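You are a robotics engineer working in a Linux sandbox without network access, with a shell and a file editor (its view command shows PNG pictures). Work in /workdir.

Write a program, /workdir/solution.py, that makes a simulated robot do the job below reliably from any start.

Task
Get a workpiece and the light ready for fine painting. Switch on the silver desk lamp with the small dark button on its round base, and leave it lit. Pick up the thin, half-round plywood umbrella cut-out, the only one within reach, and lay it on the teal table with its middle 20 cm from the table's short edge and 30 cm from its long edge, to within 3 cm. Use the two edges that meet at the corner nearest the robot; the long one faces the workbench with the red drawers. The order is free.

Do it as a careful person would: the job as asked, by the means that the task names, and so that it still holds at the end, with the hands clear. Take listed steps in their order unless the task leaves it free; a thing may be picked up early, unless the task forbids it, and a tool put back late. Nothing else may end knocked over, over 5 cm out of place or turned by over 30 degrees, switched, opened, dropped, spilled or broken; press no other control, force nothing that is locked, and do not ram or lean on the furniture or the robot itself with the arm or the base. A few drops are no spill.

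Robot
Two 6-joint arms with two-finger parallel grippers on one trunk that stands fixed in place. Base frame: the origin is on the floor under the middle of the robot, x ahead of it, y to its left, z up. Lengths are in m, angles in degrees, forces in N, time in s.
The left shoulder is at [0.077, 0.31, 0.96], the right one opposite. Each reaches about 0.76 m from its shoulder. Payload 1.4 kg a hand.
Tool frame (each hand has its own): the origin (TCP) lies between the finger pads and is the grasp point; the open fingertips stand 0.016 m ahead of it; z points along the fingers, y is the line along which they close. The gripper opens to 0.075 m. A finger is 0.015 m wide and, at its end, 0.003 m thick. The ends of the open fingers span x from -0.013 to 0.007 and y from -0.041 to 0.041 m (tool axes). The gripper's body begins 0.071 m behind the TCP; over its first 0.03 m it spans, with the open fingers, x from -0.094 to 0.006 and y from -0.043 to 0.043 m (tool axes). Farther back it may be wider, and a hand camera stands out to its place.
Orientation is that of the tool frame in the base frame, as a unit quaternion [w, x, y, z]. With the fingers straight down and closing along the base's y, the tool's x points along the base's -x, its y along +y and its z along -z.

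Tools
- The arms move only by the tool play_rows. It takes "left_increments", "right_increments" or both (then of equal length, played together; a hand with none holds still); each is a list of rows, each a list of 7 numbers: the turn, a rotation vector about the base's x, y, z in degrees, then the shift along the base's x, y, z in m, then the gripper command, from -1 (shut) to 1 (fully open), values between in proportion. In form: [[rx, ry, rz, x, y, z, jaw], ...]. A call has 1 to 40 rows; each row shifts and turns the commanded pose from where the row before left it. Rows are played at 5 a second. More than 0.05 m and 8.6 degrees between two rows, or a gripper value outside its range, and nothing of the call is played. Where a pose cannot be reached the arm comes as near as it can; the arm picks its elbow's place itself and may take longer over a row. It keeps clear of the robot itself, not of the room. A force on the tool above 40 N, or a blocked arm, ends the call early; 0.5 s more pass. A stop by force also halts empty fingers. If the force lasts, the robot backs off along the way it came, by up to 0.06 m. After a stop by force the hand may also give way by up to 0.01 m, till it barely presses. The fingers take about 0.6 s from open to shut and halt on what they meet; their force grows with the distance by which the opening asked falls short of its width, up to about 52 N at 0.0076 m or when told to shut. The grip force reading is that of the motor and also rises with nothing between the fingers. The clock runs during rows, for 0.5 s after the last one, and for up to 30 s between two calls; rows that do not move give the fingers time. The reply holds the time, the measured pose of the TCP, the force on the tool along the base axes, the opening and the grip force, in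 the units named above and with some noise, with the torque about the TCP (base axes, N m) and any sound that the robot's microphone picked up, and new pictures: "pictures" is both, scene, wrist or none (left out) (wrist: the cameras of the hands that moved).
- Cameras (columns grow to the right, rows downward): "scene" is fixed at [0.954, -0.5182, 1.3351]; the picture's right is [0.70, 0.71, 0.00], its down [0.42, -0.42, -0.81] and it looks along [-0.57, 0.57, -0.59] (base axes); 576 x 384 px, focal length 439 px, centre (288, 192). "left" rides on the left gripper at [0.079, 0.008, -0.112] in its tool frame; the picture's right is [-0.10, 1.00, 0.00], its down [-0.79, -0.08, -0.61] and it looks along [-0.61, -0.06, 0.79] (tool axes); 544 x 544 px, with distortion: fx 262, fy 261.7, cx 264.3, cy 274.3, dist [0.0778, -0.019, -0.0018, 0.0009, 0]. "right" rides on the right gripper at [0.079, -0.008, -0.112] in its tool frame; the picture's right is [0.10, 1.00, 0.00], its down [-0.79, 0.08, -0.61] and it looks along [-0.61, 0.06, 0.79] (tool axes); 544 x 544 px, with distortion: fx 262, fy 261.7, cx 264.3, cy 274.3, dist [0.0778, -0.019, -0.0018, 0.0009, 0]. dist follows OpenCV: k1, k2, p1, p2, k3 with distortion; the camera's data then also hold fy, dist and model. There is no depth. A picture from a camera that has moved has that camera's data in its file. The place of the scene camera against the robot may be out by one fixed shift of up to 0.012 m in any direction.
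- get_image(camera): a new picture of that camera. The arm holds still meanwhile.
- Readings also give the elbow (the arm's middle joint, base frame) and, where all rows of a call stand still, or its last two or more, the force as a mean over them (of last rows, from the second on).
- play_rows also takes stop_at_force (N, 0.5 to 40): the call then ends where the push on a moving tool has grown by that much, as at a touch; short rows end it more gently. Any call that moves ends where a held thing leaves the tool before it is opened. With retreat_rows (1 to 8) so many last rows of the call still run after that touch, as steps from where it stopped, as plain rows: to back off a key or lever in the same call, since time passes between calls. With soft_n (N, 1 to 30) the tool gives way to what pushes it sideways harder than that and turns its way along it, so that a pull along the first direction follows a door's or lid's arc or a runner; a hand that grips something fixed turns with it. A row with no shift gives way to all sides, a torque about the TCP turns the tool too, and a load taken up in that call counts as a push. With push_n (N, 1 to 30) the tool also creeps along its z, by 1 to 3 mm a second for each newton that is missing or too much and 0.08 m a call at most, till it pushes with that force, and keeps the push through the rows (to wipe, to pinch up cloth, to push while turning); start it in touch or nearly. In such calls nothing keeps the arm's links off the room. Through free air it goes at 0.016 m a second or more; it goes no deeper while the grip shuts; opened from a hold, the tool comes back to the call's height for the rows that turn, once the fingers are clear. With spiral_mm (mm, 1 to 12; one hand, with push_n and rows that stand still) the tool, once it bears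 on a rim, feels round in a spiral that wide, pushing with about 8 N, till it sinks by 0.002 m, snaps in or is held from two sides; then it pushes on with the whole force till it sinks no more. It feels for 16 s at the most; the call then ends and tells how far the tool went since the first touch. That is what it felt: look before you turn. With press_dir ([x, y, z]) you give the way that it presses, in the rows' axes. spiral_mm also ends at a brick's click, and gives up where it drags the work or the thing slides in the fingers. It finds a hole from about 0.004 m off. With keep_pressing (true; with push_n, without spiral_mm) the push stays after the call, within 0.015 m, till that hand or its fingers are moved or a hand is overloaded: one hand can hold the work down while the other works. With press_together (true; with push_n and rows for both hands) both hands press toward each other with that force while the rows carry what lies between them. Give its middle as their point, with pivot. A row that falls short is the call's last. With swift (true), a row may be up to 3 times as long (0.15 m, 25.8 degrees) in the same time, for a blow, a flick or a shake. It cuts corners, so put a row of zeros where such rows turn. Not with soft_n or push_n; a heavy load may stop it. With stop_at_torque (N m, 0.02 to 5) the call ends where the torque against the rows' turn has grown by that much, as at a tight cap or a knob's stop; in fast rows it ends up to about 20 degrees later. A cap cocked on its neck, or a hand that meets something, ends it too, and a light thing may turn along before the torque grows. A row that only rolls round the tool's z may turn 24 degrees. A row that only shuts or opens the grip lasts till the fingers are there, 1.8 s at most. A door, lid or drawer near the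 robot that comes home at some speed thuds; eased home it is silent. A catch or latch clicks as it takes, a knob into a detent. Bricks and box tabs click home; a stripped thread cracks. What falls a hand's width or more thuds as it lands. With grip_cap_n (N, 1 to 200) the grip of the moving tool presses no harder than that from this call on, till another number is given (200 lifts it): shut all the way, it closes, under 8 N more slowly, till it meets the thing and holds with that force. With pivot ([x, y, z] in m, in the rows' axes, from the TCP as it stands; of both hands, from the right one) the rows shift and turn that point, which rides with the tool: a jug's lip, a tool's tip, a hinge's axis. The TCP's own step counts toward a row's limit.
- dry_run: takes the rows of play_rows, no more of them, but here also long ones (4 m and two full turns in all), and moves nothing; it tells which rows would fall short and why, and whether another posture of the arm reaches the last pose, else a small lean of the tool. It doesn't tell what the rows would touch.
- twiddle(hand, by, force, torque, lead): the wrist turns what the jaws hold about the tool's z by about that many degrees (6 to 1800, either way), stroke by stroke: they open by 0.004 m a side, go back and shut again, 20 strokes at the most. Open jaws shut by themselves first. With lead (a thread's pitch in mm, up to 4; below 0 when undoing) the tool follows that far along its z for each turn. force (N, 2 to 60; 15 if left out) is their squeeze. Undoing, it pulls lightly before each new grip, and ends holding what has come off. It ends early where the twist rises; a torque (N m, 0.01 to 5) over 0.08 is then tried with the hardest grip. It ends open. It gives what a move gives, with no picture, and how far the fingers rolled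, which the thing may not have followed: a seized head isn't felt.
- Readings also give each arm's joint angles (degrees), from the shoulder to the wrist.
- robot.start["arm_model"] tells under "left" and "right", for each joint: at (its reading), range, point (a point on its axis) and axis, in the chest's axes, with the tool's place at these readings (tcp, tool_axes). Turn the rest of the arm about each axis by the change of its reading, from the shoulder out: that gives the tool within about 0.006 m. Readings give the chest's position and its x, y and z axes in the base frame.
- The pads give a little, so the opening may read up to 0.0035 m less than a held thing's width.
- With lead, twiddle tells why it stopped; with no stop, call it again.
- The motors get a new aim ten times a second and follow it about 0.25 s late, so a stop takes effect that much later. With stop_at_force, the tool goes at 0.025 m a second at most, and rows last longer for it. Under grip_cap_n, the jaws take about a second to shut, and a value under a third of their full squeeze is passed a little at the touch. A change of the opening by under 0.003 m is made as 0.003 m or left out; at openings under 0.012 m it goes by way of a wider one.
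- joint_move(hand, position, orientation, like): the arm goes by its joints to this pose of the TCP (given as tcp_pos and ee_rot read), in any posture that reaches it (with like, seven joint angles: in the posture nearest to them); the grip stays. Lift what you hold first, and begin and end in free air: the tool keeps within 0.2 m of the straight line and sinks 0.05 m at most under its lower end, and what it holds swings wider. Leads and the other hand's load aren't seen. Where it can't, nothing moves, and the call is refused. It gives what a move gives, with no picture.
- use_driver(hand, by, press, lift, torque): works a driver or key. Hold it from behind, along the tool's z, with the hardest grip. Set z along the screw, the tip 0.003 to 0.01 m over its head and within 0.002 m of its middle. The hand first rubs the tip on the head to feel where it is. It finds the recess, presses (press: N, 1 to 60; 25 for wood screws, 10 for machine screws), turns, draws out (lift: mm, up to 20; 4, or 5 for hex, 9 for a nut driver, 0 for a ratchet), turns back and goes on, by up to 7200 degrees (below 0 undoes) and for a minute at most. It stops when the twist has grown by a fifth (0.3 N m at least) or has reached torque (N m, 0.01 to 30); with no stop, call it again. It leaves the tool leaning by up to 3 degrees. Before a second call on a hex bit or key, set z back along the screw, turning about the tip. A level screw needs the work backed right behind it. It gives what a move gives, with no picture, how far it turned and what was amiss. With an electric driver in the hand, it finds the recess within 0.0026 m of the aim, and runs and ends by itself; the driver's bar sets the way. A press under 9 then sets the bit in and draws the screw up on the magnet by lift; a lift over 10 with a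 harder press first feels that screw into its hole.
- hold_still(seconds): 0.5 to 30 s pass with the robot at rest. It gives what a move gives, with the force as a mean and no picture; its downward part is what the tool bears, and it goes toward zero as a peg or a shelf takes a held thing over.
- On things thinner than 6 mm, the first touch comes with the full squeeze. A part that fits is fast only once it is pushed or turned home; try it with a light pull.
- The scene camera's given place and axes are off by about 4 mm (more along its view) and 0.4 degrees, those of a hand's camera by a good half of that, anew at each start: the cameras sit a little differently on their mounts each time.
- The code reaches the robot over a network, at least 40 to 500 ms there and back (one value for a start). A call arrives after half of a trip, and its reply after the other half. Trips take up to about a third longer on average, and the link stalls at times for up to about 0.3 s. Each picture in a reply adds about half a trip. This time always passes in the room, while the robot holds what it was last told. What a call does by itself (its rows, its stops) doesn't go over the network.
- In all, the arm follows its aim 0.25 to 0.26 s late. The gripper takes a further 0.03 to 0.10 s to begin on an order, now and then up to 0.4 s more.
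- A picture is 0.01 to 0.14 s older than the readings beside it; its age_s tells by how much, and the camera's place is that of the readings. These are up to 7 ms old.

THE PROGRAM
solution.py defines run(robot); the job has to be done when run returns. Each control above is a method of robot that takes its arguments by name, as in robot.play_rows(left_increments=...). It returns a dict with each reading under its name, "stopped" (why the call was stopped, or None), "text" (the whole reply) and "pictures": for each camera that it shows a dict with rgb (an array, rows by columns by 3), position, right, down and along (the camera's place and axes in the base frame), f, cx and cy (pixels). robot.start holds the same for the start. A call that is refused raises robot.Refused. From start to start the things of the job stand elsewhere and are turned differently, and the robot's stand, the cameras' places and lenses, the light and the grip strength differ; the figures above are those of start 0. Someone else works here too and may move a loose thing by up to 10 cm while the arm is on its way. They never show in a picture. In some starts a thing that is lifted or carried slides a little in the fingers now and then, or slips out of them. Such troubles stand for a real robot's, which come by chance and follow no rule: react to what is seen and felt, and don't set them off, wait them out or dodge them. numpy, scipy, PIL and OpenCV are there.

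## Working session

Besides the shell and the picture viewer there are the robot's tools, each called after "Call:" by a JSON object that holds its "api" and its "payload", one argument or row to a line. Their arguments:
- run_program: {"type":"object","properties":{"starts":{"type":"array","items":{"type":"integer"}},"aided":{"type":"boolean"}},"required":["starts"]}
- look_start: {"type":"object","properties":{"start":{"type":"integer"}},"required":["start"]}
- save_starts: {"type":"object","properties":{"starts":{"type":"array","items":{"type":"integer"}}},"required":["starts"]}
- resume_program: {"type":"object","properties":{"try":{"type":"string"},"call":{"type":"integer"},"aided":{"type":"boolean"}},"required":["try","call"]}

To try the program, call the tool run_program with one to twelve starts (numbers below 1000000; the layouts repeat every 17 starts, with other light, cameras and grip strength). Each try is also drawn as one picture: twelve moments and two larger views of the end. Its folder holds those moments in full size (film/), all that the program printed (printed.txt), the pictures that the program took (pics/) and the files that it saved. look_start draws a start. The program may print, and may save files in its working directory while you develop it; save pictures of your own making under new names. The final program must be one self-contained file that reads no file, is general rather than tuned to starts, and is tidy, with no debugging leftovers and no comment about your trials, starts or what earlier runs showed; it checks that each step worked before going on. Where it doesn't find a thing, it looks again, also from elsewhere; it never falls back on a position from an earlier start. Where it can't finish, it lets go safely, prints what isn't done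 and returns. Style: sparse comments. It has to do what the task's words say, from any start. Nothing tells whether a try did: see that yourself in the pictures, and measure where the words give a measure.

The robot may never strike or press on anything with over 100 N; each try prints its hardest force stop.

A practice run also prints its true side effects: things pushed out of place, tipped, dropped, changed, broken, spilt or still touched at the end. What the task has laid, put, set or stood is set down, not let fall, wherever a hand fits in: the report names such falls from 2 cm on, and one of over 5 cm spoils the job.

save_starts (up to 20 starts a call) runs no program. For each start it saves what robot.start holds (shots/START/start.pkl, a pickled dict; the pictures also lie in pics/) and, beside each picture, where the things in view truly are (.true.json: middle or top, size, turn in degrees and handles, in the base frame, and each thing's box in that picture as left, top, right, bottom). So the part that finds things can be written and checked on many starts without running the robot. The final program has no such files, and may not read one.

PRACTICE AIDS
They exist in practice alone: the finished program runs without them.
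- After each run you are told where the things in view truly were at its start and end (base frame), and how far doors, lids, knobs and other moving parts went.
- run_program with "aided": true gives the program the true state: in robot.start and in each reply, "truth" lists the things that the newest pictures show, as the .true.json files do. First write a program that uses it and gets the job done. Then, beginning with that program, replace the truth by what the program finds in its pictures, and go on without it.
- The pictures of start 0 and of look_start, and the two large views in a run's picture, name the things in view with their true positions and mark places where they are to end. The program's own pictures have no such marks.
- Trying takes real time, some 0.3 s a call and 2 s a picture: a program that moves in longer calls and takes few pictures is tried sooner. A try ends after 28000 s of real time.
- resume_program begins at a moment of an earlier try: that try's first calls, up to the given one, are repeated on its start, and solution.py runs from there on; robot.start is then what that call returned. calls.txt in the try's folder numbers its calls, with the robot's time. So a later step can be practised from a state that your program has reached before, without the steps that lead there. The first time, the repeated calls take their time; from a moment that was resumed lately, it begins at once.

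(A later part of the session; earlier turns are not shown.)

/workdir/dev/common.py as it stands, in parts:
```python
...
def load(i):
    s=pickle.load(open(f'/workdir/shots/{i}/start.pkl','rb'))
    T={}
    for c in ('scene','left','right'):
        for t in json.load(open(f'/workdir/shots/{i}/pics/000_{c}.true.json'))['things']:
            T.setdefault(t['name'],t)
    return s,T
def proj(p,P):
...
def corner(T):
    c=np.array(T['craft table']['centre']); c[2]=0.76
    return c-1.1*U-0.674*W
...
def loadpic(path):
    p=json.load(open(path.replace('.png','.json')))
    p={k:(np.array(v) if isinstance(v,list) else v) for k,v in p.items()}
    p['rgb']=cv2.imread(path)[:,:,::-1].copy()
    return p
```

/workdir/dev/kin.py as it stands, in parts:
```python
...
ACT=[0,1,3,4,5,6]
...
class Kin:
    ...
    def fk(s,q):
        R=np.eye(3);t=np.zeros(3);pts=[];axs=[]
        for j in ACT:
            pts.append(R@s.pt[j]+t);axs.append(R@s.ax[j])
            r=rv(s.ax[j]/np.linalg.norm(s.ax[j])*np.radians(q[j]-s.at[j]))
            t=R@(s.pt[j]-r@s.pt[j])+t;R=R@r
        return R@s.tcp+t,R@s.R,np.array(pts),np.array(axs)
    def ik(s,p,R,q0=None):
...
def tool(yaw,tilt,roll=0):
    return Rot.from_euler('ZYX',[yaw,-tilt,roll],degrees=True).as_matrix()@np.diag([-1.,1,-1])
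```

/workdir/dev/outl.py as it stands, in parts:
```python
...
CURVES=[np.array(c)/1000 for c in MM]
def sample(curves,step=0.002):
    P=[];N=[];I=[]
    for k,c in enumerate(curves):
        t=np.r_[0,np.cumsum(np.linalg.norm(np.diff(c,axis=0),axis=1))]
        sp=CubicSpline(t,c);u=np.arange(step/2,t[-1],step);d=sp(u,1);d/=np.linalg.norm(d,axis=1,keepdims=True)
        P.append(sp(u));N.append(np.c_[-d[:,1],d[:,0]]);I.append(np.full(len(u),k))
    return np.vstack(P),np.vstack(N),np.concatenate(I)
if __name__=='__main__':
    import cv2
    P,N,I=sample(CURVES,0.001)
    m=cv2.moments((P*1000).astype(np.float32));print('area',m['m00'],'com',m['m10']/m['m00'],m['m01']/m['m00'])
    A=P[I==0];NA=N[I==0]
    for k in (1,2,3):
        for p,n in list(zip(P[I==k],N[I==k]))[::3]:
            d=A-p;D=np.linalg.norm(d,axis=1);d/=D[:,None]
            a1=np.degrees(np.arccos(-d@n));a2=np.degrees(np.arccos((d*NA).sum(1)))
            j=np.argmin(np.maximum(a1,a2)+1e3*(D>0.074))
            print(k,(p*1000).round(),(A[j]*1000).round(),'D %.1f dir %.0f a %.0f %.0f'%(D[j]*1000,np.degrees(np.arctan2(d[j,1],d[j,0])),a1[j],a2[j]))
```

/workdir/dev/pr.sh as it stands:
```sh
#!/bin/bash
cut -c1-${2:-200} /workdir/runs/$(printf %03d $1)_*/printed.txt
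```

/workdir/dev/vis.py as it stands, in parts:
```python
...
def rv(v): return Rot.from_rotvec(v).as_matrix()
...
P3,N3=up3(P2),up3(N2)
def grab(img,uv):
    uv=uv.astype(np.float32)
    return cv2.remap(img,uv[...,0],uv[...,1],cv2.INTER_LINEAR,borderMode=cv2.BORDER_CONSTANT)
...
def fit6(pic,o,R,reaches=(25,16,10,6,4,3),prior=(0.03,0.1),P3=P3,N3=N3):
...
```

```bash
cd /workdir; ls runs; cat > dev/fr.py <<'E'
import pickle,sys,glob,numpy as np
from kin import ACT
np.set_printoptions(precision=2,suppress=True,linewidth=200)
for d in sorted(glob.glob('/workdir/runs/00[789]_*')):
    H=pickle.load(open(d+'/hist_right.pkl','rb'))
    q=np.array([h[0] for h in H])[:,ACT];c=np.array([h[1] for h in H])[:,ACT]
    e=(q-c)[2:];dq=np.diff(q,axis=0)[1:]
    print(d)
    for j in range(6):
        up=dq[:,j]>0.25;dn=dq[:,j]<-0.25;st=~up&~dn
        print(j,'up %.2f+-%.2f (%d) down %.2f+-%.2f (%d) stuck'%(e[up,j].mean(),e[up,j].std(),up.sum(),e[dn,j].mean(),e[dn,j].std(),dn.sum()),np.sort(e[st,j])[[0,-1]] if st.any() else '')
E
cd dev; python3 fr.py; ./pr.sh 7 | head -24
```

```text
002_start0
003_start0
004_start2
005_start16
006_start5
007_start0
007_start27
007_start7
/workdir/runs/007_start0
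0 up -0.33+-0.09 (21) down 0.09+-0.07 (23) stuck [-0.25  0.1 ]
1 up -1.00+-0.15 (13) down 0.81+-0.14 (16) stuck [-1.    0.83]
2 up -0.23+-0.26 (19) down 0.31+-0.31 (20) stuck [-0.26  0.91]
3 up -0.07+-0.30 (23) down 0.40+-0.30 (25) stuck [0.11 0.66]
4 up -0.31+-0.14 (19) down 0.45+-0.14 (20) stuck [-0.34  0.27]
5 up -0.33+-0.10 (23) down 0.08+-0.14 (18) stuck [-0.27  0.16]
/workdir/runs/007_start27
0 up -0.26+-0.09 (22) down 0.14+-0.09 (23) stuck [-0.23  0.26]
1 up -0.60+-0.28 (15) down 0.93+-0.23 (15) stuck [-0.79  1.09]
2 up -0.50+-0.32 (16) down -0.06+-0.41 (19) stuck [-1.07  0.52]
3 up 0.18+-0.27 (21) down 0.61+-0.24 (23) stuck [0.02 1.08]
4 up -0.25+-0.14 (19) down 0.40+-0.15 (21) stuck [-0.33  0.49]
5 up -0.22+-0.11 (23) down 0.11+-0.17 (19) stuck [-0.36  0.19]
/workdir/runs/007_start7
0 up -0.24+-0.08 (21) down 0.14+-0.07 (21) stuck [-0.33  0.2 ]
1 up -0.55+-0.12 (13) down 1.10+-0.18 (15) stuck [-0.81  1.39]
2 up -0.93+-0.27 (18) down -0.27+-0.33 (20) stuck [-1.32 -0.03]
3 up 0.32+-0.30 (22) down 0.87+-0.26 (24) stuck [0.29 0.99]
4 up -0.28+-0.19 (18) down 0.34+-0.15 (19) stuck [-0.43  0.49]
5 up -0.30+-0.12 (22) down 0.25+-0.13 (18) stuck [-0.44  0.34]
[-0.2 -0.6 -0.2 -0.1  0.2 -0.3] [ 0.2  0.   0.6 -0.5 -0.7  0.7] [ 3.5 -1.9  7.6] 5.7
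[-0.2 -0.8  0.4  0.4  0.1  0.2] [ 2.4  2.  -2.  -2.3 -0.2 -0.2] [-1.6 -2.6  4. ] 7.3
[ 0.1  0.9  0.   0.3 -0.  -0.1] [-7.  -0.6 -1.5  1.   0.  -1. ] [-2.5  1.  -9.8] 10.1
[-0.4 -1.   0.1 -0.1  0.  -0.2] [ 5.   0.6  2.3  3.8 -0.2  1.3] [ 3.1 -3.4  8.7] 12.4
[-0.5  0.8  0.   0.7 -0.2  0. ] [ 0.9 -0.1 -1.3 -3.8  0.2 -0.1] [-3.1 -4.4 -9.7] 14.6
[ 0.1  0.6 -0.  -0.1 -0.4 -0.1] [-3.2 -0.8  1.1  2.1  1.2  0.2] [-0.4  2.2 -5.2] 16.4
[-0.3  0.4 -0.1 -0.1  0.5 -0.3] [ 0.3 -0.1  1.8  1.9 -2.1  2.1] [ 1.5 -4.1 -1.8] 18.1
[-0.4 -1.2  0.4 -0.  -0.4 -0.4] [ 3.9  0.3 -0.5 -3.5  4.5  0.8] [ 0.6 -2.1  7.5] 19.5
[-0.3 -0.7  0.1  0.7  0.5 -0.1] [ 1.   1.5 -0.1 -1.1 -2.  -2.3] [-0.1 -4.4  5.3] 21.3
[ 0.1  0.5  0.5 -0.9  0.4 -0. ] [-5.8 -0.6  0.5  2.2 -2.4 -2.6] [ 0.7 -0.1 -5.3] 23.2
[-0.4  0.7 -0.2  0.3 -0.5 -0.3] [ 1.2 -3.   1.9 -1.1  2.1  0.5] [-0.8 -2.1 -5.9] 24.8
[-0.2 -0.8  0.6  0.7  0.3 -0.2] [ 4.2  3.5 -1.4 -3.1  0.2  2. ] [-3.2 -3.5  2.8] 26.8
[ 0.2  0.7 -0.3 -0.4  0.6 -0.3] [-0.7 -2.3  1.5  0.7 -1.1  0.4] [ 1.7  0.8 -4.3] 28.5
[ 0.1 -1.1  1.  -0.3  0.1  0.2] [-2.   3.4 -2.   1.5  0.1 -3.5] [-1.4  1.4  5.1] 30.2
[ 0.2  1.  -0.1 -0.   0.6 -0.2] [-2.6 -0.7 -0.3  4.1 -0.3  5.1] [-1.3  0.2 -8. ] 32.4
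[-0.3 -0.8  0.1  0.8 -0.3 -0. ] [ 1.5  0.1 -1.8 -3.2  1.1 -1.1] [-1.4 -1.7  5.7] 33.8
[-0.3  0.8  0.1  0.5 -0.1 -0. ] [ 0.9 -2.7 -1.8 -1.7  0.7 -0.1] [-2.6 -3.2 -9.8] 36.1
[ 0.1  0.9 -0.2  0.1  0.3  0.1] [-0.3 -0.9  4.1 -0.1 -2.  -0.6] [-0.6 -0.3 -6.2] 37.5
[ 0.  -0.9  0.3  0.1 -0.2 -0.1] [-4.2  1.2 -2.4  2.8  0.8 -1. ] [-0.5  1.4  6.3] 39.7
[-0.3  0.8 -0.5 -0.  -0.3 -0.4] [ 5.6 -0.6  3.2  1.1  1.7  1.6] [ 1.8 -1.6 -4.4] 41.6
[-0.2 -1.1  0.8  0.1  0.4  0.2] [ 0.2  1.3 -1.4 -4.2 -1.2 -3.3] [-1.3 -3.6  5.4] 43.4
[ 0.1  0.2  0.3  0.2  0.5 -0.2] [-4.1  0.1 -1.8  0.9 -1.8  1.7] [-2.  -0.9 -4.3] 45.2
[-0.3 -1.1 -0.  -0.3 -0.1 -0.4] [3.2 0.8 0.8 3.6 4.3 1.6] [ 4.7 -1.6 11.4] 47.3
[ 0.1 -0.7 -0.1  0.4  0.3  0.1] [-5.1  0.2  0.6 -0.5 -1.6 -1.1] [ 1.2 -0.1  7.3] 49.1
```

```bash
cd /workdir; cat > dev/lib.py <<'E'
import numpy as np, pickle
from scipy.spatial.transform import Rotation as Rot
from kin import *
from vis import fit6
np.set_printoptions(precision=4, suppress=True, linewidth=200)
LOG=open('log.txt','w',buffering=1)
def log(*a): print(*a,file=LOG)
def quat(q): return Rot.from_quat([q[1],q[2],q[3],q[0]]).as_matrix()
DEAD=np.array([0.2,0.8,1e-9,0.3,0.25,0.32,0.22])
class Arm:
    def __init__(s,robot,hand):
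        s.robot=robot;s.h=hand;s.jaw=1.0;s.verbose=False
        s.kin=Kin(robot.start,hand)
        s.take(robot.start);s.cp=s.p.copy();s.cR=s.R.copy();s.side=np.zeros(7);s.cq=s.q.copy();s.bias=np.zeros(7)
    def take(s,r):
        s.r=r;h=s.h
        s.p=np.array(r[h+'_tcp_pos']);s.R=quat(r[h+'_ee_rot']);s.F=np.array(r[h+'_ft_force'])
        s.w=r[h+'_gripper_width'];s.q=s.kin.ik(s.p,s.R,r[h+'_joint angles'])[0]
        if 'truth' in r: s.truth={t['name']:t for t in r['truth']}
    def log(s,tag=''):
        log(tag,'t',s.r['t'],'p',s.p,'err',((s.p-s.cp)*1000).round(1),'rot',np.degrees(Rot.from_matrix(s.R@s.cR.T).as_rotvec()).round(1),'F',s.F,'w',s.w,'g',s.r[s.h+'_grip_force'],s.r['stopped'])
    def go(s,p=None,R=None,jaw=None,step=0.03,ang=6,rest=1,tag='',free=False,**kw):
        p=s.cp if p is None else np.array(p,float);R=s.cR if R is None else R
        if jaw is not None:s.jaw=jaw
        d=p-s.cp;w=np.degrees(Rot.from_matrix(R@s.cR.T).as_rotvec())
        n=int(max(1,np.ceil(np.linalg.norm(d)/step),np.ceil(np.linalg.norm(w)/ang)))
        cq,e=s.kin.ik(p,R,s.cq)
        if e>1e-3: raise RuntimeError('UNREACHABLE %s %s'%(p,e))
        rows=[[*(w/n),*(d/n),s.jaw]]*n+[[0,0,0,0,0,0,s.jaw]]*rest
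        rows=[[float(x) for x in r] for r in rows]
        r=s.robot.play_rows(**{s.h+'_increments':rows},**kw)
        q0=s.q
        s.take(r);s.cp=p;s.cR=R;s.cq=cq
        if free:
            moved=np.abs(s.q-q0)>0.4
            s.bias=np.where(moved,0.5*s.bias+0.5*(cq-s.q-np.sign(s.q-q0)*DEAD),s.bias)
        if s.verbose: s.log(tag)
        extra=[l for l in r['text'].split('\n') if not l.startswith(('t:','left_','right_','chest','right joints','left joints'))]
        if extra: log('   TEXT',extra)
        if r['stopped']:
            s.cp=s.p.copy();s.cR=s.R.copy()
        return r
    def fine(s,p,R,free=True,extra=0,**kw):
        q,e=s.kin.ik(p,R,s.q)
        d=q-s.q
        side=np.clip((s.cq-s.q-s.bias)/DEAD,-1,1)
        pull=np.clip(d/0.1,-1,1)
        pull=pull+(1-np.abs(pull))*side
        bias=s.cq-s.q-side*DEAD if free else s.bias
        cp,cR,_,_=s.kin.fk(q+bias+pull*DEAD)
        r=s.go(cp-[0,0,extra],cR,free=free,**kw)
        log('     fine err',((s.p-p)*1000).round(1),np.degrees(Rot.from_matrix(s.R@R.T).as_rotvec()).round(1),'bias',s.bias[ACT].round(2))
        return r
TIP=np.array([0.005,0,0.016])
class Exp:
    def __init__(s,robot,a):
        s.a=a;u=a.truth['wooden umbrella'];s.tip=TIP
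        s.o=np.array(u['centre']);s.o[2]=0.763;s.R=rv([0,0,np.radians(u['yaw'])])
    def want(s,G,Rg):
        Rt=s.R@Rg
        return s.o+s.R@(np.array(G)/1000.)-Rt@s.tip,Rt
    def move(s,G,Rg,**kw):
        p,Rt=s.want(G,Rg)
        return s.look(s.a.fine(p,Rt,pictures='wrist',**kw))
    def step(s,d,pictures='wrist',**kw):
        return s.look(s.a.go(s.a.cp+s.R@np.array(d)/1000.,pictures=pictures,**kw))
    def look(s,r):
        a=s.a
        o,R,info=fit6(r['pictures']['right'],s.o,s.R)
        if info['good']>0.45: s.o,s.R=o,R
        s.tips=tips=[s.R.T@(a.p+a.R@(TIP+[0,k*a.w/2,0])-s.o)*1000 for k in(-1,1)]
        u=a.truth.get('wooden umbrella',{})
        log('   fit',np.degrees(Rot.from_matrix(s.R).as_rotvec()).round(1),round(info['good'],2),'tips',tips[0].round(1),tips[1].round(1),'w',a.w,'true',u.get('centre'),u.get('yaw'),u.get('tilt'))
E
cat > dev/pr.sh <<'E'
#!/bin/bash
cut -c1-${2:-200} /workdir/runs/$(printf %03d $1)_*/log.txt
E
cat > solution.py <<'E'
import sys,os
sys.path.insert(0,'/workdir/dev')
from lib import *
from outl import *
def run(robot):
    a=Arm(robot,'right');e=Exp(robot,a)
    a.go([0.42,-0.22,0.93],tool(10,20),jaw=1)
    e.move([-20,10,80],tool(-30,25))
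    e.tip=TIP+[0,-0.0375,0]
    Rg=tool(-34,28,8)
    P,N,I=sample(CURVES,0.001)
    P=P[I==2]*1000;N=N[I==2]
    e.move([5,-45,30],Rg)
    for x in (22,17,12,6,0,-8,-16):
        i=np.argmin(abs(P[:,0]-x))
        for off in (1,3,5,8):
            G=list(P[i]+off*N[i])
            e.move(G+[14],Rg,step=0.005)
            e.move(G+[5],Rg,step=0.005)
            e.move(G+[-5],Rg,step=0.003,free=False)
            t=e.tips[0];d=np.linalg.norm(P-t[:2],axis=1);j=d.argmin()
            log('PROBE',x,off,t.round(1),'gap %.1f'%((t[:2]-P[j])@N[j]))
            a.go(a.p+[0,0,0.025],step=0.01)
            if t[2]<-3.3: break
E
```

```text
(no output)
```

Call:
{"api": "run_program", "payload": {
  "starts": [5],
  "aided": true
}}

```text
start 5: the program ran to its end; ended at 199 s after 115 calls; force stops 0; side effects: none; picture: runs/008_start5/film.png
truly, at the start (base frame, m): desk lamp switch middle [0.333, 0.143, 0.782], slid to -0.0 (shut 0.0, open 0.002); wooden umbrella middle [0.559, -0.127, 0.761], turned 45.0 degrees; craft table middle [1.426, 0.413, 0.739], turned 45.0 degrees; desk lamp middle [0.395, 0.085, 0.988], turned 80.0 degrees; desk lamp cord middle [0.475, 0.277, 0.768]; desk lamp plug middle [0.553, 0.366, 0.845], turned 45.0 degrees; art brush middle [0.712, -0.114, 0.853], turned 44.0 degrees; art brush middle [0.721, -0.123, 0.853], turned 46.0 degrees; ink pad middle [0.672, -0.248, 0.768], turned 45.0 degrees; brush pot middle [0.728, -0.106, 0.818], turned 45.0 degrees; water jug middle [0.742, 0.078, 0.865], turned -115.0 degrees; glue bottle middle [0.75, 0.254, 0.847], turned 55.0 degrees
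truly, at the end (base frame, m): desk lamp switch middle [0.333, 0.143, 0.782], slid to -0.0 (shut 0.0, open 0.002); wooden umbrella middle [0.596, -0.081, 0.761], turned 42.0 degrees; craft table middle [1.426, 0.413, 0.739], turned 45.0 degrees; art brush middle [0.712, -0.114, 0.853], turned 44.0 degrees; desk lamp middle [0.395, 0.085, 0.988], turned 80.0 degrees; art brush middle [0.721, -0.123, 0.853], turned 46.0 degrees; brush pot middle [0.728, -0.106, 0.818], turned 45.0 degrees; ink pad middle [0.672, -0.248, 0.768], turned 45.0 degrees; rinsing glass middle [0.813, -0.064, 0.806], turned 45.0 degrees; desk lamp cord middle [0.475, 0.277, 0.768]; rubber stamp middle [0.771, -0.347, 0.799], turned 45.0 degrees; water jug middle [0.742, 0.078, 0.865], turned -115.0 degrees; desk lamp plug middle [0.553, 0.366, 0.845], turned 45.0 degrees; stirring stick middle [0.912, -0.163, 0.761], turned 125.0 degrees; tumbler middle [0.94, -0.05, 0.806], turned 45.0 degrees; gift card middle [0.94, -0.304, 0.76], turned 53.0 degrees
truly, parts that move: desk lamp switch slides from 0 (shut) to 2 (open) mm: -0 at the start, -0 to -0 on the way, -0 at the end
```

```bash
cd /workdir; dev/pr.sh 8 | head -26;  dev/pr.sh 8 | grep PROBE
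```

```text
     fine err [-0.5 -1.9 -4.6] [-0.1  0.4 -0.1] bias [ 0.11 -0.2  -0.14  0.01  0.06  0.06]
   fit [-3.7  4.7 48.6] 0.99 tips [-36.9 -17.4  79.2] [ 4.5 45.1 84.8] w 0.0751 true [0.559, -0.127, 0.761] 45.0 0
     fine err [ 2.4 -1.3  2. ] [ 0.  -0.  -0.2] bias [ 0.26 -0.42  0.44 -0.42  0.1   0.08]
   fit [-3.7  4.7 48.6] 0.2 tips [  5.3 -47.7  32. ] [43.1 16.6 41.2] w 0.0751 true [0.598, -0.079, 0.761] 44.0 0
     fine err [1.8 3.  1.1] [ 0.1 -0.6  0.3] bias [ 0.13 -0.41  0.48 -0.15  0.07  0.1 ]
   fit [-3.7  4.7 48.6] 0.13 tips [ 24.9 -42.8  15.5] [62.1 21.8 24.6] w 0.0751 true [0.598, -0.079, 0.761] 44.0 0
     fine err [-1.4  0.3 -1.4] [ 0.3  0.3 -0. ] bias [ 0.13 -0.37  0.25 -0.04  0.26  0.1 ]
   fit [-3.7  4.7 48.6] 0.15 tips [ 20.7 -41.8   3.3] [58.2 22.6 13. ] w 0.0751 true [0.598, -0.079, 0.761] 44.0 0
     fine err [0.8 0.3 6. ] [-0.1 -0.3 -0.2] bias [ 0.13 -0.37  0.25 -0.04  0.26  0.1 ]
   fit [-3.7  4.7 48.6] 0.16 tips [ 21.4 -43.6   1.1] [59.  20.4 10.1] w 0.0748 true [0.598, -0.079, 0.761] 44.0 0
PROBE 22 1 [ 21.4 -43.6   1.1] gap 1.3
     fine err [0.6 1.4 2.9] [ 0.  -0.1 -0.2] bias [ 0.13 -0.32  0.22 -0.14  0.26  0.1 ]
   fit [-3.7  4.7 48.6] 0.18 tips [ 20.9 -44.1  17. ] [58.6 20.2 26.2] w 0.0751 true [0.598, -0.079, 0.761] 44.0 0
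     fine err [1.  0.3 2.3] [-0.1 -0.3 -0. ] bias [ 0.13 -0.24  0.32 -0.25  0.26  0.1 ]
   fit [-3.7  4.7 48.6] 0.2 tips [ 20.5 -45.3   7.5] [58.  19.1 16.5] w 0.0751 true [0.598, -0.079, 0.761] 44.0 0
     fine err [0.7 0.9 5.5] [-0.1 -0.3 -0. ] bias [ 0.13 -0.24  0.32 -0.25  0.26  0.1 ]
   fit [-3.7  4.7 48.6] 0.18 tips [ 20.5 -44.6   0.7] [57.9 19.6  9.7] w 0.0748 true [0.598, -0.079, 0.761] 44.0 0
PROBE 22 3 [ 20.5 -44.6   0.7] gap 2.6
     fine err [2.7 1.1 3.9] [ 0.1 -0.5 -0.2] bias [ 0.13 -0.47  0.74 -0.42  0.26  0.1 ]
   fit [-3.7  4.7 48.6] 0.22 tips [ 20.6 -47.4  18.2] [58.3 16.9 27.3] w 0.0751 true [0.598, -0.079, 0.761] 44.0 0
     fine err [-0.2 -1.4 -0.1] [ 0.1 -0.   0.2] bias [ 0.13 -0.47  0.7  -0.35  0.26  0.13]
   fit [-3.7  4.7 48.6] 0.17 tips [ 17.3 -46.8   4.7] [54.6 17.7 14. ] w 0.0751 true [0.598, -0.079, 0.761] 44.0 0
     fine err [-1.   0.5  5.5] [-0.4  0.2 -0.1] bias [ 0.13 -0.47  0.7  -0.35  0.26  0.13]
   fit [-3.7  4.7 48.6] 0.22 tips [ 17.4 -44.9   0.6] [55.1 19.4  9.5] w 0.0751 true [0.598, -0.079, 0.761] 44.0 0
PROBE 22 5 [ 17.4 -44.9   0.6] gap 5.1
     fine err [0.6 0.6 3.3] [-0.1 -0.1 -0.3] bias [ 0.13 -0.39  0.59 -0.4   0.26  0.13]
PROBE 22 1 [ 21.4 -43.6   1.1] gap 1.3
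PROBE 22 3 [ 20.5 -44.6   0.7] gap 2.6
PROBE 22 5 [ 17.4 -44.9   0.6] gap 5.1
PROBE 22 8 [ 15.6 -47.2   0.2] gap 7.9
PROBE 17 1 [ 16.3 -39.9   0.4] gap 2.0
PROBE 17 3 [ 11.9 -40.   -0.1] gap 4.4
PROBE 17 5 [ 14.2 -42.4   0.1] gap 5.2
PROBE 17 8 [ 12.1 -44.1  -0.2] gap 7.8
PROBE 12 1 [ 10.5 -35.3  -0.1] gap 0.8
PROBE 12 3 [ 12.  -38.6  -0.1] gap 3.1
PROBE 12 5 [ 10.  -40.5  -0.3] gap 5.8
PROBE 12 8 [  9.7 -43.3  -0.4] gap 8.4
PROBE 6 1 [  4.3 -32.8  -0.3] gap -0.3
PROBE 6 3 [  6.1 -37.2  -0.7] gap 3.8
PROBE 6 5 [  3.2 -38.2  -0.9] gap 5.3
PROBE 6 8 [  4.2 -41.1  -0.6] gap 7.9
PROBE 0 1 [ -1.  -33.7  -1.2] gap 1.1
PROBE 0 3 [ -0.6 -35.3  -1.1] gap 2.6
PROBE 0 5 [ -0.1 -37.7  -1.2] gap 5.0
PROBE 0 8 [ -0.8 -40.3  -1.4] gap 7.7
PROBE -8 1 [ -7.4 -32.8  -1.9] gap 0.4
PROBE -8 3 [ -8.3 -34.9  -2. ] gap 2.4
PROBE -8 5 [ -7.2 -38.3  -2.1] gap 5.9
PROBE -8 8 [ -8.  -40.4  -2. ] gap 8.0
PROBE -16 1 [-15.5 -34.2  -2.8] gap 0.2
PROBE -16 3 [-15.  -37.1  -2.9] gap 3.0
PROBE -16 5 [-13.3 -38.3  -2.8] gap 4.9
PROBE -16 8 [-13.4 -41.4  -3. ] gap 7.6
```

```bash
cd /workdir/dev; cat > t3.py <<'E'
from common import *
from vis import *
def med(p,P):
    uv=proj(p,P);ok=(uv[:,0]>0)&(uv[:,1]>0)&(uv[:,0]<p['rgb'].shape[1]-1)&(uv[:,1]<p['rgb'].shape[0]-1)
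    if not ok.any(): return np.zeros(3)
    return np.median(grab(p['rgb'],uv[ok][None])[0],0)
for i in range(17):
    s,T=load(i);c=corner(T);o=np.array(T['wooden umbrella']['centre'])
    p=s['pictures']['scene']
    w=med(p,o+0.5*P3@rv([0,0,np.pi/4]).T)
    g=np.random.rand(200,2)
    t=med(p,c+(0.05+0.25*g[:,:1])*U+(0.2+0.15*g[:,1:])*W)
    f=med(p,c+(-0.03-0.1*g[:,:1])*U+(0.4+0.15*g[:,1:])*W)
    ch=lambda c:round((c[0]-c[2])/(c[0]+c[2]+1),2)
    print(i,'wood',w,ch(w),'teal',t,ch(t),'floor',f,ch(f))
E
python3 t3.py
```

```text
0 wood [236. 212. 185.] 0.12 teal [125. 186. 201.] -0.23 floor [59. 55. 53.] 0.05
1 wood [239. 213. 188.] 0.12 teal [128. 181. 196.] -0.21 floor [99. 73. 57.] 0.27
2 wood [207. 185. 159.] 0.13 teal [109. 158. 167.] -0.21 floor [107.  87.  71.] 0.2
3 wood [231. 205. 174.] 0.14 teal [124. 177. 187.] -0.2 floor [74. 55. 39.] 0.31
4 wood [218. 209. 190.] 0.07 teal [117. 182. 200.] -0.26 floor [89. 71. 53.] 0.25
5 wood [214. 195. 171.] 0.11 teal [112. 165. 177.] -0.22 floor [113.  92.  74.] 0.21
6 wood [233. 213. 188.] 0.11 teal [121. 180. 194.] -0.23 floor [74.  65.5 54. ] 0.16
7 wood [170. 165. 158.] 0.04 teal [110.  159.  166.5] -0.2 floor [86. 63. 43.] 0.33
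8 wood [246. 201. 166.] 0.19 teal [131. 174. 176.] -0.15 floor [87.  68.  49.5] 0.27
9 wood [223. 204. 180.] 0.11 teal [115. 171. 183.] -0.23 floor [82.5 60.  45. ] 0.29
10 wood [233. 212. 187.] 0.11 teal [124. 181. 196.] -0.22 floor [113.  89.  68.] 0.25
11 wood [223. 200. 170.] 0.13 teal [119. 170. 178.] -0.2 floor [116.   86.   64.5] 0.28
12 wood [210. 197. 176.] 0.09 teal [105. 160. 174.] -0.25 floor [88.  65.  47.5] 0.3
13 wood [245. 217. 187.] 0.13 teal [128.  182.  192.5] -0.2 floor [100.  77.  59.] 0.26
14 wood [249. 219. 187.] 0.14 teal [128. 184. 192.] -0.2 floor [63.  58.5 56. ] 0.06
15 wood [212. 194. 176.] 0.09 teal [112. 168. 186.] -0.25 floor [110.  88.  71.] 0.21
16 wood [222. 200. 177.] 0.11 teal [117.  174.  189.5] -0.24 floor [70. 62. 50.] 0.17
```

Call:
{"api": "save_starts", "payload": {
  "starts": [17,18,19,20,21,22,23,24,25,26,28,29,30,31,32,33,34,35,36,37]
}}

```text
shots/17: start.pkl, pics/000_scene.true.json, pics/000_right.true.json, pics/000_left.true.json
shots/18: start.pkl, pics/000_scene.true.json, pics/000_right.true.json, pics/000_left.true.json
shots/19: start.pkl, pics/000_scene.true.json, pics/000_right.true.json, pics/000_left.true.json
shots/20: start.pkl, pics/000_scene.true.json, pics/000_right.true.json, pics/000_left.true.json
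shots/21: start.pkl, pics/000_scene.true.json, pics/000_right.true.json, pics/000_left.true.json
shots/22: start.pkl, pics/000_scene.true.json, pics/000_right.true.json, pics/000_left.true.json
shots/23: start.pkl, pics/000_scene.true.json, pics/000_right.true.json, pics/000_left.true.json
shots/24: start.pkl, pics/000_scene.true.json, pics/000_right.true.json, pics/000_left.true.json
shots/25: start.pkl, pics/000_scene.true.json, pics/000_right.true.json, pics/000_left.true.json
shots/26: start.pkl, pics/000_scene.true.json, pics/000_right.true.json, pics/000_left.true.json
shots/28: start.pkl, pics/000_scene.true.json, pics/000_right.true.json, pics/000_left.true.json
shots/29: start.pkl, pics/000_scene.true.json, pics/000_right.true.json, pics/000_left.true.json
shots/30: start.pkl, pics/000_scene.true.json, pics/000_right.true.json, pics/000_left.true.json
shots/31: start.pkl, pics/000_scene.true.json, pics/000_right.true.json, pics/000_left.true.json
shots/32: start.pkl, pics/000_scene.true.json, pics/000_right.true.json, pics/000_left.true.json
shots/33: start.pkl, pics/000_scene.true.json, pics/000_right.true.json, pics/000_left.true.json
shots/34: start.pkl, pics/000_scene.true.json, pics/000_right.true.json, pics/000_left.true.json
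shots/35: start.pkl, pics/000_scene.true.json, pics/000_right.true.json, pics/000_left.true.json
shots/36: start.pkl, pics/000_scene.true.json, pics/000_right.true.json, pics/000_left.true.json
shots/37: start.pkl, pics/000_scene.true.json, pics/000_right.true.json, pics/000_left.true.json
```

```bash
cd /workdir/dev; python3 - <<'E'
import outl,textwrap
mm='[\n'+''.join('    ['+'\n     '.join(textwrap.wrap(', '.join('(%g,~%g)'%p for p in c),92)).replace('~',' ')+'],\n' for c in outl.MM)+']'
open('per.py','w').write('''import cv2
import numpy as np
from scipy.interpolate import CubicSpline
from scipy.optimize import least_squares
from scipy.spatial.transform import Rotation

TEAL = np.array([125.0, 182.0, 194.0])
THICK = 0.003
# The cut-out's edge in mm from its middle: the arc, then the three scallops.
OUTLINE = '''+mm+'''


def rotation(vector):
    return Rotation.from_rotvec(vector).as_matrix()


def spin(degrees):
    return rotation([0, 0, np.radians(degrees)])


def rotvec(R):
    return Rotation.from_matrix(R).as_rotvec()


def heading(v):
    return np.degrees(np.arctan2(v[1], v[0]))


def unit(v):
    return v / (np.linalg.norm(v, axis=-1, keepdims=True) + 1e-12)


def outline_samples(step=0.002):
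    points, normals = [], []
    for curve in OUTLINE:
        knots = np.c_[np.array(curve) / 1000, np.zeros(len(curve))]
        t = np.r_[0, np.cumsum(np.linalg.norm(np.diff(knots, axis=0), axis=1))]
        spline, u = CubicSpline(t, knots), np.arange(step / 2, t[-1], step)
        points.append(spline(u))
        normals.append(np.cross([0, 0, 1], unit(spline(u, 1))))
    return np.vstack(points), np.vstack(normals)


EDGE, EDGE_NORMAL = outline_samples()


def sample(image, uv):
    uv = uv.astype(np.float32)
    return cv2.remap(image, uv[..., 0], uv[..., 1], cv2.INTER_LINEAR)


def warmth(c):
    return (c[..., 0] - c[..., 2]) / (c[..., 0] + c[..., 2] + 10)


class View:
    """A picture with its camera, colour-balanced on the teal table."""

    def __init__(self, picture):
        self.position = np.array(picture["position"], float)
        self.axes = np.c_[picture["right"], picture["down"], picture["along"]]
        self.focal = np.array([picture["f"], picture.get("fy", picture["f"])])
        self.centre = np.array([picture["cx"], picture["cy"]])
        self.dist = np.array(picture.get("dist", np.zeros(5)), float)
        self.raw = np.asarray(picture["rgb"], np.float32)
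        soft = cv2.GaussianBlur(self.raw, (0, 0), 1.0)
        r, g, b = np.moveaxis(soft, 2, 0)
        cloth = (g > 1.2 * r) & (b > 1.2 * r) & (b < 1.3 * g) & (g > 90)
        gain = TEAL / np.median(soft[cloth], 0) if cloth.sum() > 500 else np.ones(3)
        self.image = self.raw * gain.astype(np.float32)
        soft *= gain.astype(np.float32)
        r, g, b = np.moveaxis(soft, 2, 0)
        warm = warmth(soft)
        self.teal = (warm < -0.09) & (g > 1.15 * r) & (b < 1.35 * g) & (g > 95)
        self.wood = (warm > 0.02) & (warm < 0.25) & (g > 125) & (g > b) & (r > 0.98 * g)

    def project(self, points):
        d = (points - self.position) @ self.axes
        x, y = np.moveaxis(d[..., :2] / np.maximum(d[..., 2:], 1e-3), -1, 0)
        k1, k2, p1, p2, k3 = self.dist
        r2 = np.minimum(x * x + y * y, 3.0)
        g = 1 + r2 * (k1 + r2 * (k2 + r2 * k3))
        bent = [x * g + 2 * p1 * x * y + p2 * (r2 + 2 * x * x),
                y * g + p1 * (r2 + 2 * y * y) + 2 * p2 * x * y]
        return np.clip(np.stack(bent, -1) * self.focal + self.centre, -1e4, 1e4)

    def rays(self, uv):
        flat = ((np.asarray(uv, float) - self.centre) / self.focal).reshape(-1, 1, 2)
        flat = cv2.undistortPoints(flat, np.eye(3), self.dist).reshape(-1, 2)
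        return unit(np.c_[flat, np.ones(len(flat))] @ self.axes.T)

    def on_level(self, uv, z):
        d = self.rays(uv)
        return self.position + d * (z - self.position[2]) / d[:, 2:]

    def inside(self, uv, margin=0):
        size = np.array(self.raw.shape[1::-1])
        return ((uv >= margin) & (uv <= size - 1 - margin)).all(-1)

    def from_above(self, image, origin, axes, half, cell):
        ticks = np.arange(-round(half / cell), round(half / cell) + 1) * cell
        x, y = np.meshgrid(ticks, ticks)
        points = origin + x[..., None] * axes[:, 0] + y[..., None] * axes[:, 1]
        return sample(image.astype(np.float32), self.project(points)), points


def search_cutout(view, origin, axes, half):
    """The pose on the given plane at which the outline best covers wood amid teal."""
    cell, n = 0.003, 42
    evidence, points = view.from_above(np.dstack([view.wood, view.teal]), origin, axes, half, cell)
    wood, teal = evidence[..., 0].copy(), evidence[..., 1].copy()
    best = (-np.inf,)
    for yaw in range(0, 360, 5):
        body = np.zeros((2 * n + 1, 2 * n + 1), np.uint8)
        corners = (EDGE @ spin(yaw).T)[:, :2] / cell + n
        cv2.fillPoly(body, [np.round(corners * 16).astype(np.int32)], 1, shift=4)
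        ring = (cv2.dilate(body, np.ones((9, 9), np.uint8)) - body).astype(np.float32)
        body = body.astype(np.float32)
        score = (cv2.filter2D(wood, -1, body - 1.5 * ring, borderType=cv2.BORDER_CONSTANT)
                 + cv2.filter2D(teal, -1, 0.2 * ring - body, borderType=cv2.BORDER_CONSTANT))
        at = np.unravel_index(score.argmax(), score.shape)
        best = max(best, (score[at] / body.sum(), yaw, at))
    return points[best[2]], axes @ spin(best[1]), best[0]


def cutout_edges(view, origin, axes, reach):
    """Where the wood's top face ends in the picture, near each point of the outline."""
    points = origin + EDGE @ axes.T
    uv = view.project(points)
    tangent = unit(view.project(points + 5e-4 * np.cross(EDGE_NORMAL, [0, 0, 1]) @ axes.T) - uv)
    normal = tangent[:, ::-1] * [-1, 1]
    outward = view.project(points + 5e-4 * EDGE_NORMAL @ axes.T) - uv
    normal *= np.sign((outward * normal).sum(1))[:, None]
    steps = np.arange(-reach - 4, reach + 4.01, 0.5)
    line = uv[:, None] + steps[:, None] * normal[:, None]
    c = sum(sample(view.image, line + k * tangent[:, None]) for k in (-1, 0, 1)) / 3
    face = sample(view.image, view.project(origin + 0.6 * EDGE @ axes.T)[None])[0]
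    light = max(120, np.percentile(face[:, 0] * (warmth(face) > 0.01), 75))
    m = len(steps) - 16
    inner = (c[:, 2:2 + m] + c[:, 4:4 + m]) / 2
    change = (c[:, 11:11 + m] + c[:, 12:12 + m]) / 2 - inner
    drop = np.maximum(-change[..., 0], 0) + np.maximum(change[..., 2] - change[..., 0], 0) / 2
    score = (np.linalg.norm(c[:, 9:9 + m] - c[:, 7:7 + m], axis=2)
             * np.clip((warmth(inner) + 0.02) / 0.06, 0, 1)
             * np.clip((inner[..., 0] / light - 0.55) / 0.2, 0, 1)
             * np.clip(4 * drop / light, 0, 1)
             * (1 - 0.4 * (steps[8:8 + m] / reach) ** 2))
    i, j = np.arange(len(uv)), score.argmax(1)
    window = c[i[:, None], j[:, None] + np.arange(4, 13)]
    slope = np.clip(np.diff((window * change[i, j][:, None]).sum(2), axis=1), 0, None) ** 2
    offset = steps[j + 8] + slope @ np.arange(-1.75, 2, 0.5) / (slope.sum(1) + 1e-9)
    near, far = inner[i, j] + change[i, j], c[i, j + 16]
    finger = (far.max(1) < 0.5 * light) & (warmth(far) < 0.03) & (warmth(near) < 0.05)
    found = uv + offset[:, None] * normal
    return found, normal, (score[i, j] > 0.06 * light) & ~finger & view.inside(found, 4)


def fit_cutout(view, origin, axes, reaches, slack=(0.03, 0.03, 0.03, 0.1, 0.1, 0.1)):
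    """Refines the pose of the top face; also gives the share of the outline that agrees."""
    slack, x = np.array(slack), np.zeros(6)

    def pose(x):
        return origin + x[:3] * slack[:3], rotation(x[3:] * slack[3:]) @ axes

    for reach in reaches:
        found, normal, ok = cutout_edges(view, *pose(x), reach)

        def misfit(x):
            o, R = pose(x)
            miss = ((view.project(o + EDGE[ok] @ R.T) - found[ok]) * normal[ok]).sum(1)
            return np.r_[miss, x * reach / 3]

        result = least_squares(misfit, x, loss="cauchy", f_scale=reach / 5, max_nfev=25)
        x = result.x
    return *pose(x), np.sum(np.abs(result.fun[:-6]) < 1) / len(EDGE)
''')
E
cat > t4.py <<'E'
from common import load,corner,U,W,loadpic,glob
from per import *
import time
for i in list(range(27))+list(range(28,38)):
    s,T=load(i);t=time.process_time()
    v=View(s['pictures']['scene']);c=corner(T)
    o,R,sc=search_cutout(v,c+0.15*U+0.42*W+[0,0,.003],np.eye(3),0.33)
    o2,R2,g=fit_cutout(v,o,R,(6,4,3,3),(.03,.03,1e-5,1e-5,1e-5,.2))
    o3,R3,g3=fit_cutout(v,o2,R2,(3,3),(.03,.03,.03,1e-5,1e-5,.2))
    print(i,round(sc,2),round(g,2),((o2-T['wooden umbrella']['centre'])*1000).round(1),heading(R2[:,0]).round(1),o3[2].round(3),round(time.process_time()-t,2))
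E
python3 t4.py
```

```text
0 1.01 0.98 [ 4.7 -5.6  2. ] 45.0 0.763 0.45
1 0.99 0.88 [-6.4 -2.9  2. ] 44.8 0.763 0.42
2 1.01 0.92 [ 3.9 -8.2  2. ] 44.8 0.753 0.39
3 0.72 0.6 [ 4.9 -2.9  2. ] 44.4 0.759 0.39
4 0.72 0.59 [-14.7 -10.3   2. ] 45.6 0.758 0.42
5 1.01 0.96 [-3.3 -2.3  2. ] 44.6 0.758 0.41
6 0.94 0.76 [-6.4 -6.3  2. ] 44.3 0.766 0.43
7 0.66 0.57 [-5.8  1.8  2. ] 44.8 0.783 0.44
8 1.01 0.97 [-10.5 -20.4   2. ] 44.7 0.76 0.4
9 0.98 0.79 [-12.8  -2.    2. ] 44.9 0.769 0.42
10 1.01 0.97 [-5.8 -9.5  2. ] 45.2 0.766 0.42
11 1.02 0.94 [-2.5 -3.9  2. ] 45.0 0.757 0.4
12 0.89 0.83 [-1.5  4.4  2. ] 44.6 0.768 0.41
13 0.94 0.87 [-12.1  -0.4   2. ] 44.6 0.764 0.39
14 1.0 0.92 [ -3.  -12.7   2. ] 45.0 0.761 0.41
15 1.04 0.98 [-9.1 -8.4  2. ] 44.7 0.76 0.43
16 1.0 0.96 [1.9 7.7 2. ] 45.1 0.763 0.42
17 0.97 0.97 [ -1.2 -11.8   2. ] 45.3 0.767 0.41
18 0.88 0.77 [ 5.1 -4.6  2. ] 44.6 0.763 0.44
19 0.97 0.85 [-0.2  1.   2. ] 45.5 0.76 0.41
20 0.83 0.74 [-10.7   0.3   2. ] 44.9 0.771 0.43
21 0.98 0.76 [ 0.7 -2.1  2. ] 45.1 0.762 0.42
22 0.83 0.71 [ 9.7 -3.1  2. ] 45.0 0.756 0.44
23 0.81 0.6 [ -4.3 -10.7   2. ] 45.0 0.766 0.44
24 0.99 0.95 [-9.5  0.6  2. ] 45.2 0.755 0.43
25 0.92 0.78 [-2.8 -2.   2. ] 44.7 0.765 0.45
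26 0.96 0.74 [15.2 -1.6  2. ] 44.0 0.754 0.44
28 0.88 0.57 [-17.1  -4.1   2. ] 45.1 0.778 0.44
29 1.03 0.94 [1.1 3.1 2. ] 45.0 0.774 0.45
30 0.98 0.82 [-7.1 -8.5  2. ] 45.0 0.761 0.42
31 1.01 0.96 [-0.7 -9.8  2. ] 44.9 0.766 0.41
32 1.04 0.91 [4.  5.4 2. ] 45.0 0.764 0.42
33 0.99 0.94 [-9.4 -2.7  2. ] 44.8 0.762 0.39
34 1.01 0.97 [-8.9 -3.4  2. ] 44.9 0.759 0.41
35 1.03 0.96 [-7.3 -3.6  2. ] 45.0 0.772 0.43
36 0.76 0.73 [-6.7  1.   2. ] 44.6 0.767 0.43
37 0.99 0.97 [ 0.3 -4.7  2. ] 44.6 0.754 0.43
```

```bash
cd /workdir; python3 - <<'E'
s=open('dev/lib.py').read()
s=s.replace("from vis import fit6","from per import View,search_cutout,fit_cutout")
s=s.replace("""        o,R,info=fit6(r['pictures']['right'],s.o,s.R)
""","""        v=View(r['pictures']['right'])
        o,R,g=fit_cutout(v,s.o,s.R,(25,16,10,6,4,3))
        if g<0.5:
            o2,R2,sc=search_cutout(v,s.o,s.R,0.2)
            o2,R2,g2=fit_cutout(v,o2,R2,(25,16,10,6,4,3))
            log('   search',sc,g,g2)
            if g2>g: o,R,g=o2,R2,g2
        info=dict(good=g)
""").replace("info['good']>0.45","info['good']>0.35")
open('dev/lib.py','w').write(s)
E
sed -i 's/e.move(\[5,-45,30\],Rg)/e.move([5,-45,50],Rg);e.move([5,-45,30],Rg)/' solution.py
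```

```text
(no output)
```

Call:
{"api": "run_program", "payload": {
  "starts": [14],
  "aided": true
}}

```text
start 14: the program ran to its end; ended at 187 s after 116 calls; force stops 0; side effects: none; picture: runs/010_start14/film.png
truly, at the start (base frame, m): desk lamp switch middle [0.368, 0.108, 0.782], slid to -0.0 (shut 0.0, open 0.002); wooden umbrella middle [0.576, -0.185, 0.761], turned 45.0 degrees; craft table middle [1.461, 0.377, 0.739], turned 45.0 degrees; desk lamp middle [0.431, 0.05, 0.988], turned 80.0 degrees; desk lamp cord middle [0.511, 0.241, 0.768]; desk lamp plug middle [0.588, 0.331, 0.845], turned 45.0 degrees
truly, at the end (base frame, m): desk lamp switch middle [0.368, 0.108, 0.782], slid to -0.0 (shut 0.0, open 0.002); wooden umbrella middle [0.566, -0.182, 0.761], turned 42.0 degrees; craft table middle [1.461, 0.377, 0.739], turned 45.0 degrees; ink pad middle [0.707, -0.283, 0.768], turned 45.0 degrees; art brush middle [0.747, -0.149, 0.853], turned 44.0 degrees; art brush middle [0.756, -0.158, 0.853], turned 46.0 degrees; brush pot middle [0.764, -0.142, 0.818], turned 45.0 degrees; desk lamp middle [0.431, 0.05, 0.988], turned 80.0 degrees; rinsing glass middle [0.849, -0.099, 0.806], turned 45.0 degrees; desk lamp cord middle [0.511, 0.241, 0.768]; rubber stamp middle [0.806, -0.382, 0.799], turned 45.0 degrees; desk lamp plug middle [0.588, 0.331, 0.845], turned 45.0 degrees; water jug middle [0.778, 0.042, 0.865], turned -115.0 degrees; stirring stick middle [0.947, -0.198, 0.761], turned 125.0 degrees; tumbler middle [0.976, -0.085, 0.806], turned 45.0 degrees; gift card middle [0.976, -0.34, 0.76], turned 53.0 degrees
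truly, parts that move: desk lamp switch slides from 0 (shut) to 2 (open) mm: -0 at the start, -0 to -0 on the way, -0 at the end
```

```bash
cd /workdir; dev/pr.sh 9 | head -14;  dev/pr.sh 9 | grep PROBE
```

```text
cut: '/workdir/runs/009_*/log.txt': No such file or directory
cut: '/workdir/runs/009_*/log.txt': No such file or directory
```

```bash
cd /workdir; dev/pr.sh 10 | head -20;  dev/pr.sh 10 | grep PROBE
```

```text
     fine err [-1.3  0.6 -1. ] [ 0.  -0.2 -0.1] bias [-0.07  0.18 -0.45  0.35 -0.05 -0.15]
   fit [-2.7 -3.7 44.6] 0.98 tips [-43.2 -19.3  71.5] [-6.  45.8 74.2] w 0.075 true [0.576, -0.185, 0.761] 45.0 0
     fine err [ 1.9 -0.3  0.2] [-0.2 -0.4  0.5] bias [-0.08  0.2  -0.59  0.5  -0.04  0.08]
   fit [-3.  -3.3 44.5] 0.65 tips [  8.3 -48.8  50.2] [44.9 16.  59.5] w 0.075 true [0.576, -0.185, 0.761] 45.0 0
     fine err [-1.   0.3 -1.2] [ 0.   0.4 -0.1] bias [-0.08  0.13 -0.59  0.35 -0.06  0.09]
   fit [-2.4 -3.2 44.7] 0.71 tips [  4.1 -46.4  29.9] [42.  17.8 38.4] w 0.075 true [0.576, -0.185, 0.761] 45.0 0
     fine err [ 1.3 -0.   1.9] [ 0.1 -0.2  0. ] bias [-0.05  0.13 -0.4   0.35 -0.06  0.12]
   fit [-1.9 -3.2 44.8] 0.65 tips [ 21.2 -46.3  16. ] [58.7 18.  24.7] w 0.075 true [0.576, -0.185, 0.761] 45.0 0
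     fine err [-0.2  0.9  1.1] [-0.   0.1  0. ] bias [-0.05  0.12 -0.4   0.11 -0.06  0.12]
   fit [-1.8 -3.2 44.8] 0.68 tips [ 21.8 -43.    6.3] [59.3 21.4 15.4] w 0.075 true [0.576, -0.185, 0.761] 45.0 0
     fine err [ 0.8 -0.1  1.8] [ 0.3 -0.1  0. ] bias [-0.05  0.12 -0.4   0.11 -0.06  0.12]
   fit [-1.7 -3.1 45.1] 0.65 tips [ 23.6 -43.3  -2.8] [61.4 20.7  6.8] w 0.075 true [0.575, -0.184, 0.761] 46.0 0
PROBE 22 1 [ 23.6 -43.3  -2.8] gap -0.5
     fine err [0.6 1.  2.5] [-0.   0.   0.1] bias [-0.05  0.01 -0.04 -0.25 -0.06  0.12]
   fit [-2.2 -3.4 45.1] 0.65 tips [ 21.1 -42.6  14.4] [58.6 21.7 24.1] w 0.075 true [0.574, -0.184, 0.761] 46.0 0
     fine err [-0.  -1.  -0.8] [ 0.2 -0.3 -0.2] bias [-0.05  0.01 -0.32  0.05 -0.06  0.12]
   fit [-1.8 -3.2 45.2] 0.69 tips [ 19.8 -46.1   5.6] [57.6 18.1 14.4] w 0.075 true [0.574, -0.184, 0.761] 46.0 0
     fine err [1.5 1.  2.5] [ 0.1 -0.2 -0. ] bias [-0.05  0.01 -0.32  0.05 -0.06  0.12]
   fit [-1.8 -3.2 45.3] 0.67 tips [ 21.7 -45.8  -2.4] [59.2 18.5  7. ] w 0.075 true [0.574, -0.184, 0.761] 46.0 0
PROBE 22 3 [ 21.7 -45.8  -2.4] gap 2.5
PROBE 22 1 [ 23.6 -43.3  -2.8] gap -0.5
PROBE 22 3 [ 21.7 -45.8  -2.4] gap 2.5
PROBE 22 5 [ 16.8 -45.9  -2.8] gap 6.2
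PROBE 22 8 [ 17.8 -49.8  -0.9] gap 8.1
PROBE 17 1 [ 18.7 -39.8  -0.1] gap 0.3
PROBE 17 3 [ 15.8 -42.   -2.9] gap 3.9
PROBE 17 5 [ 15.3 -42.8  -2.7] gap 4.8
PROBE 17 8 [ 13.  -46.6  -2.5] gap 9.2
PROBE 12 1 [ 15.  -37.1   0. ] gap 0.4
PROBE 12 3 [ 11.7 -38.3  -3. ] gap 3.0
PROBE 12 5 [  9.  -40.8  -2.8] gap 6.5
PROBE 12 8 [  9.3 -42.4  -3. ] gap 7.8
PROBE 6 1 [  8.9 -35.1  -0.1] gap 1.1
PROBE 6 3 [  5.4 -39.5  -2.5] gap 6.2
PROBE 6 5 [  6.  -38.1  -2.8] gap 4.7
PROBE 6 8 [  5.4 -43.   -2.8] gap 9.6
PROBE 0 1 [  1.2 -33.6  -3.1] gap 0.9
PROBE 0 3 [  0.1 -36.4  -2.7] gap 3.7
PROBE 0 5 [ -0.5 -39.7  -3.1] gap 7.0
PROBE 0 8 [ -0.2 -42.5  -1.7] gap 9.8
PROBE -8 1 [ -6.5 -34.2  -2.9] gap 1.8
PROBE -8 3 [ -7.  -37.2  -2.8] gap 4.8
PROBE -8 5 [ -7.  -37.6  -2.8] gap 5.2
PROBE -8 8 [ -7.2 -42.5  -2.7] gap 10.1
PROBE -16 1 [-14.4 -36.8  -2.1] gap 3.1
PROBE -16 3 [-13.4 -38.6  -2.6] gap 5.1
PROBE -16 5 [-13.6 -39.9  -2.9] gap 6.2
PROBE -16 8 [-12.5 -41.9  -3. ] gap 8.5
```

```bash
cd /workdir/dev; cat > t5.py <<'E'
from common import *
from per import View
A=np.array([[0.0984,-0.7858,-0.6106],[0.9951,0.0791,0.0587],[0.0023,-0.6134,0.7897]]);c=np.array([0.0793,-0.0078,-0.1118])
rows=[]
for f in ('003_start0/pics/009','005_start16/pics/016','010_start14/pics/007','008_start5/pics/007'):
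    p=loadpic(f'../runs/{f}_right.png');q=dict(p,position=c,right=A[:,0],down=A[:,1],along=A[:,2])
    row=[]
    for s in(-1,1):
        cx=192 if s<0 else 335;cy=250
        im=cv2.resize(p['rgb'][cy-25:cy+15,cx-30:cx+30,::-1],None,fx=8,fy=8,interpolation=cv2.INTER_CUBIC)
        for x,y,col in((0.005,0.0375,(0,0,255)),(0.005,0.0405,(0,0,255)),(-0.005,0.0375,(0,255,0))):
            u=proj(q,[x,s*y,0.016])
            cv2.circle(im,(int((u[0]-cx+30.5)*8),int((u[1]-cy+25.5)*8)),3,col,-1)
        row.append(im)
    rows.append(np.hstack(row))
cv2.imwrite('../out/a.png',np.vstack(rows))
E
python3 t5.py
```

```text
(no output)
```

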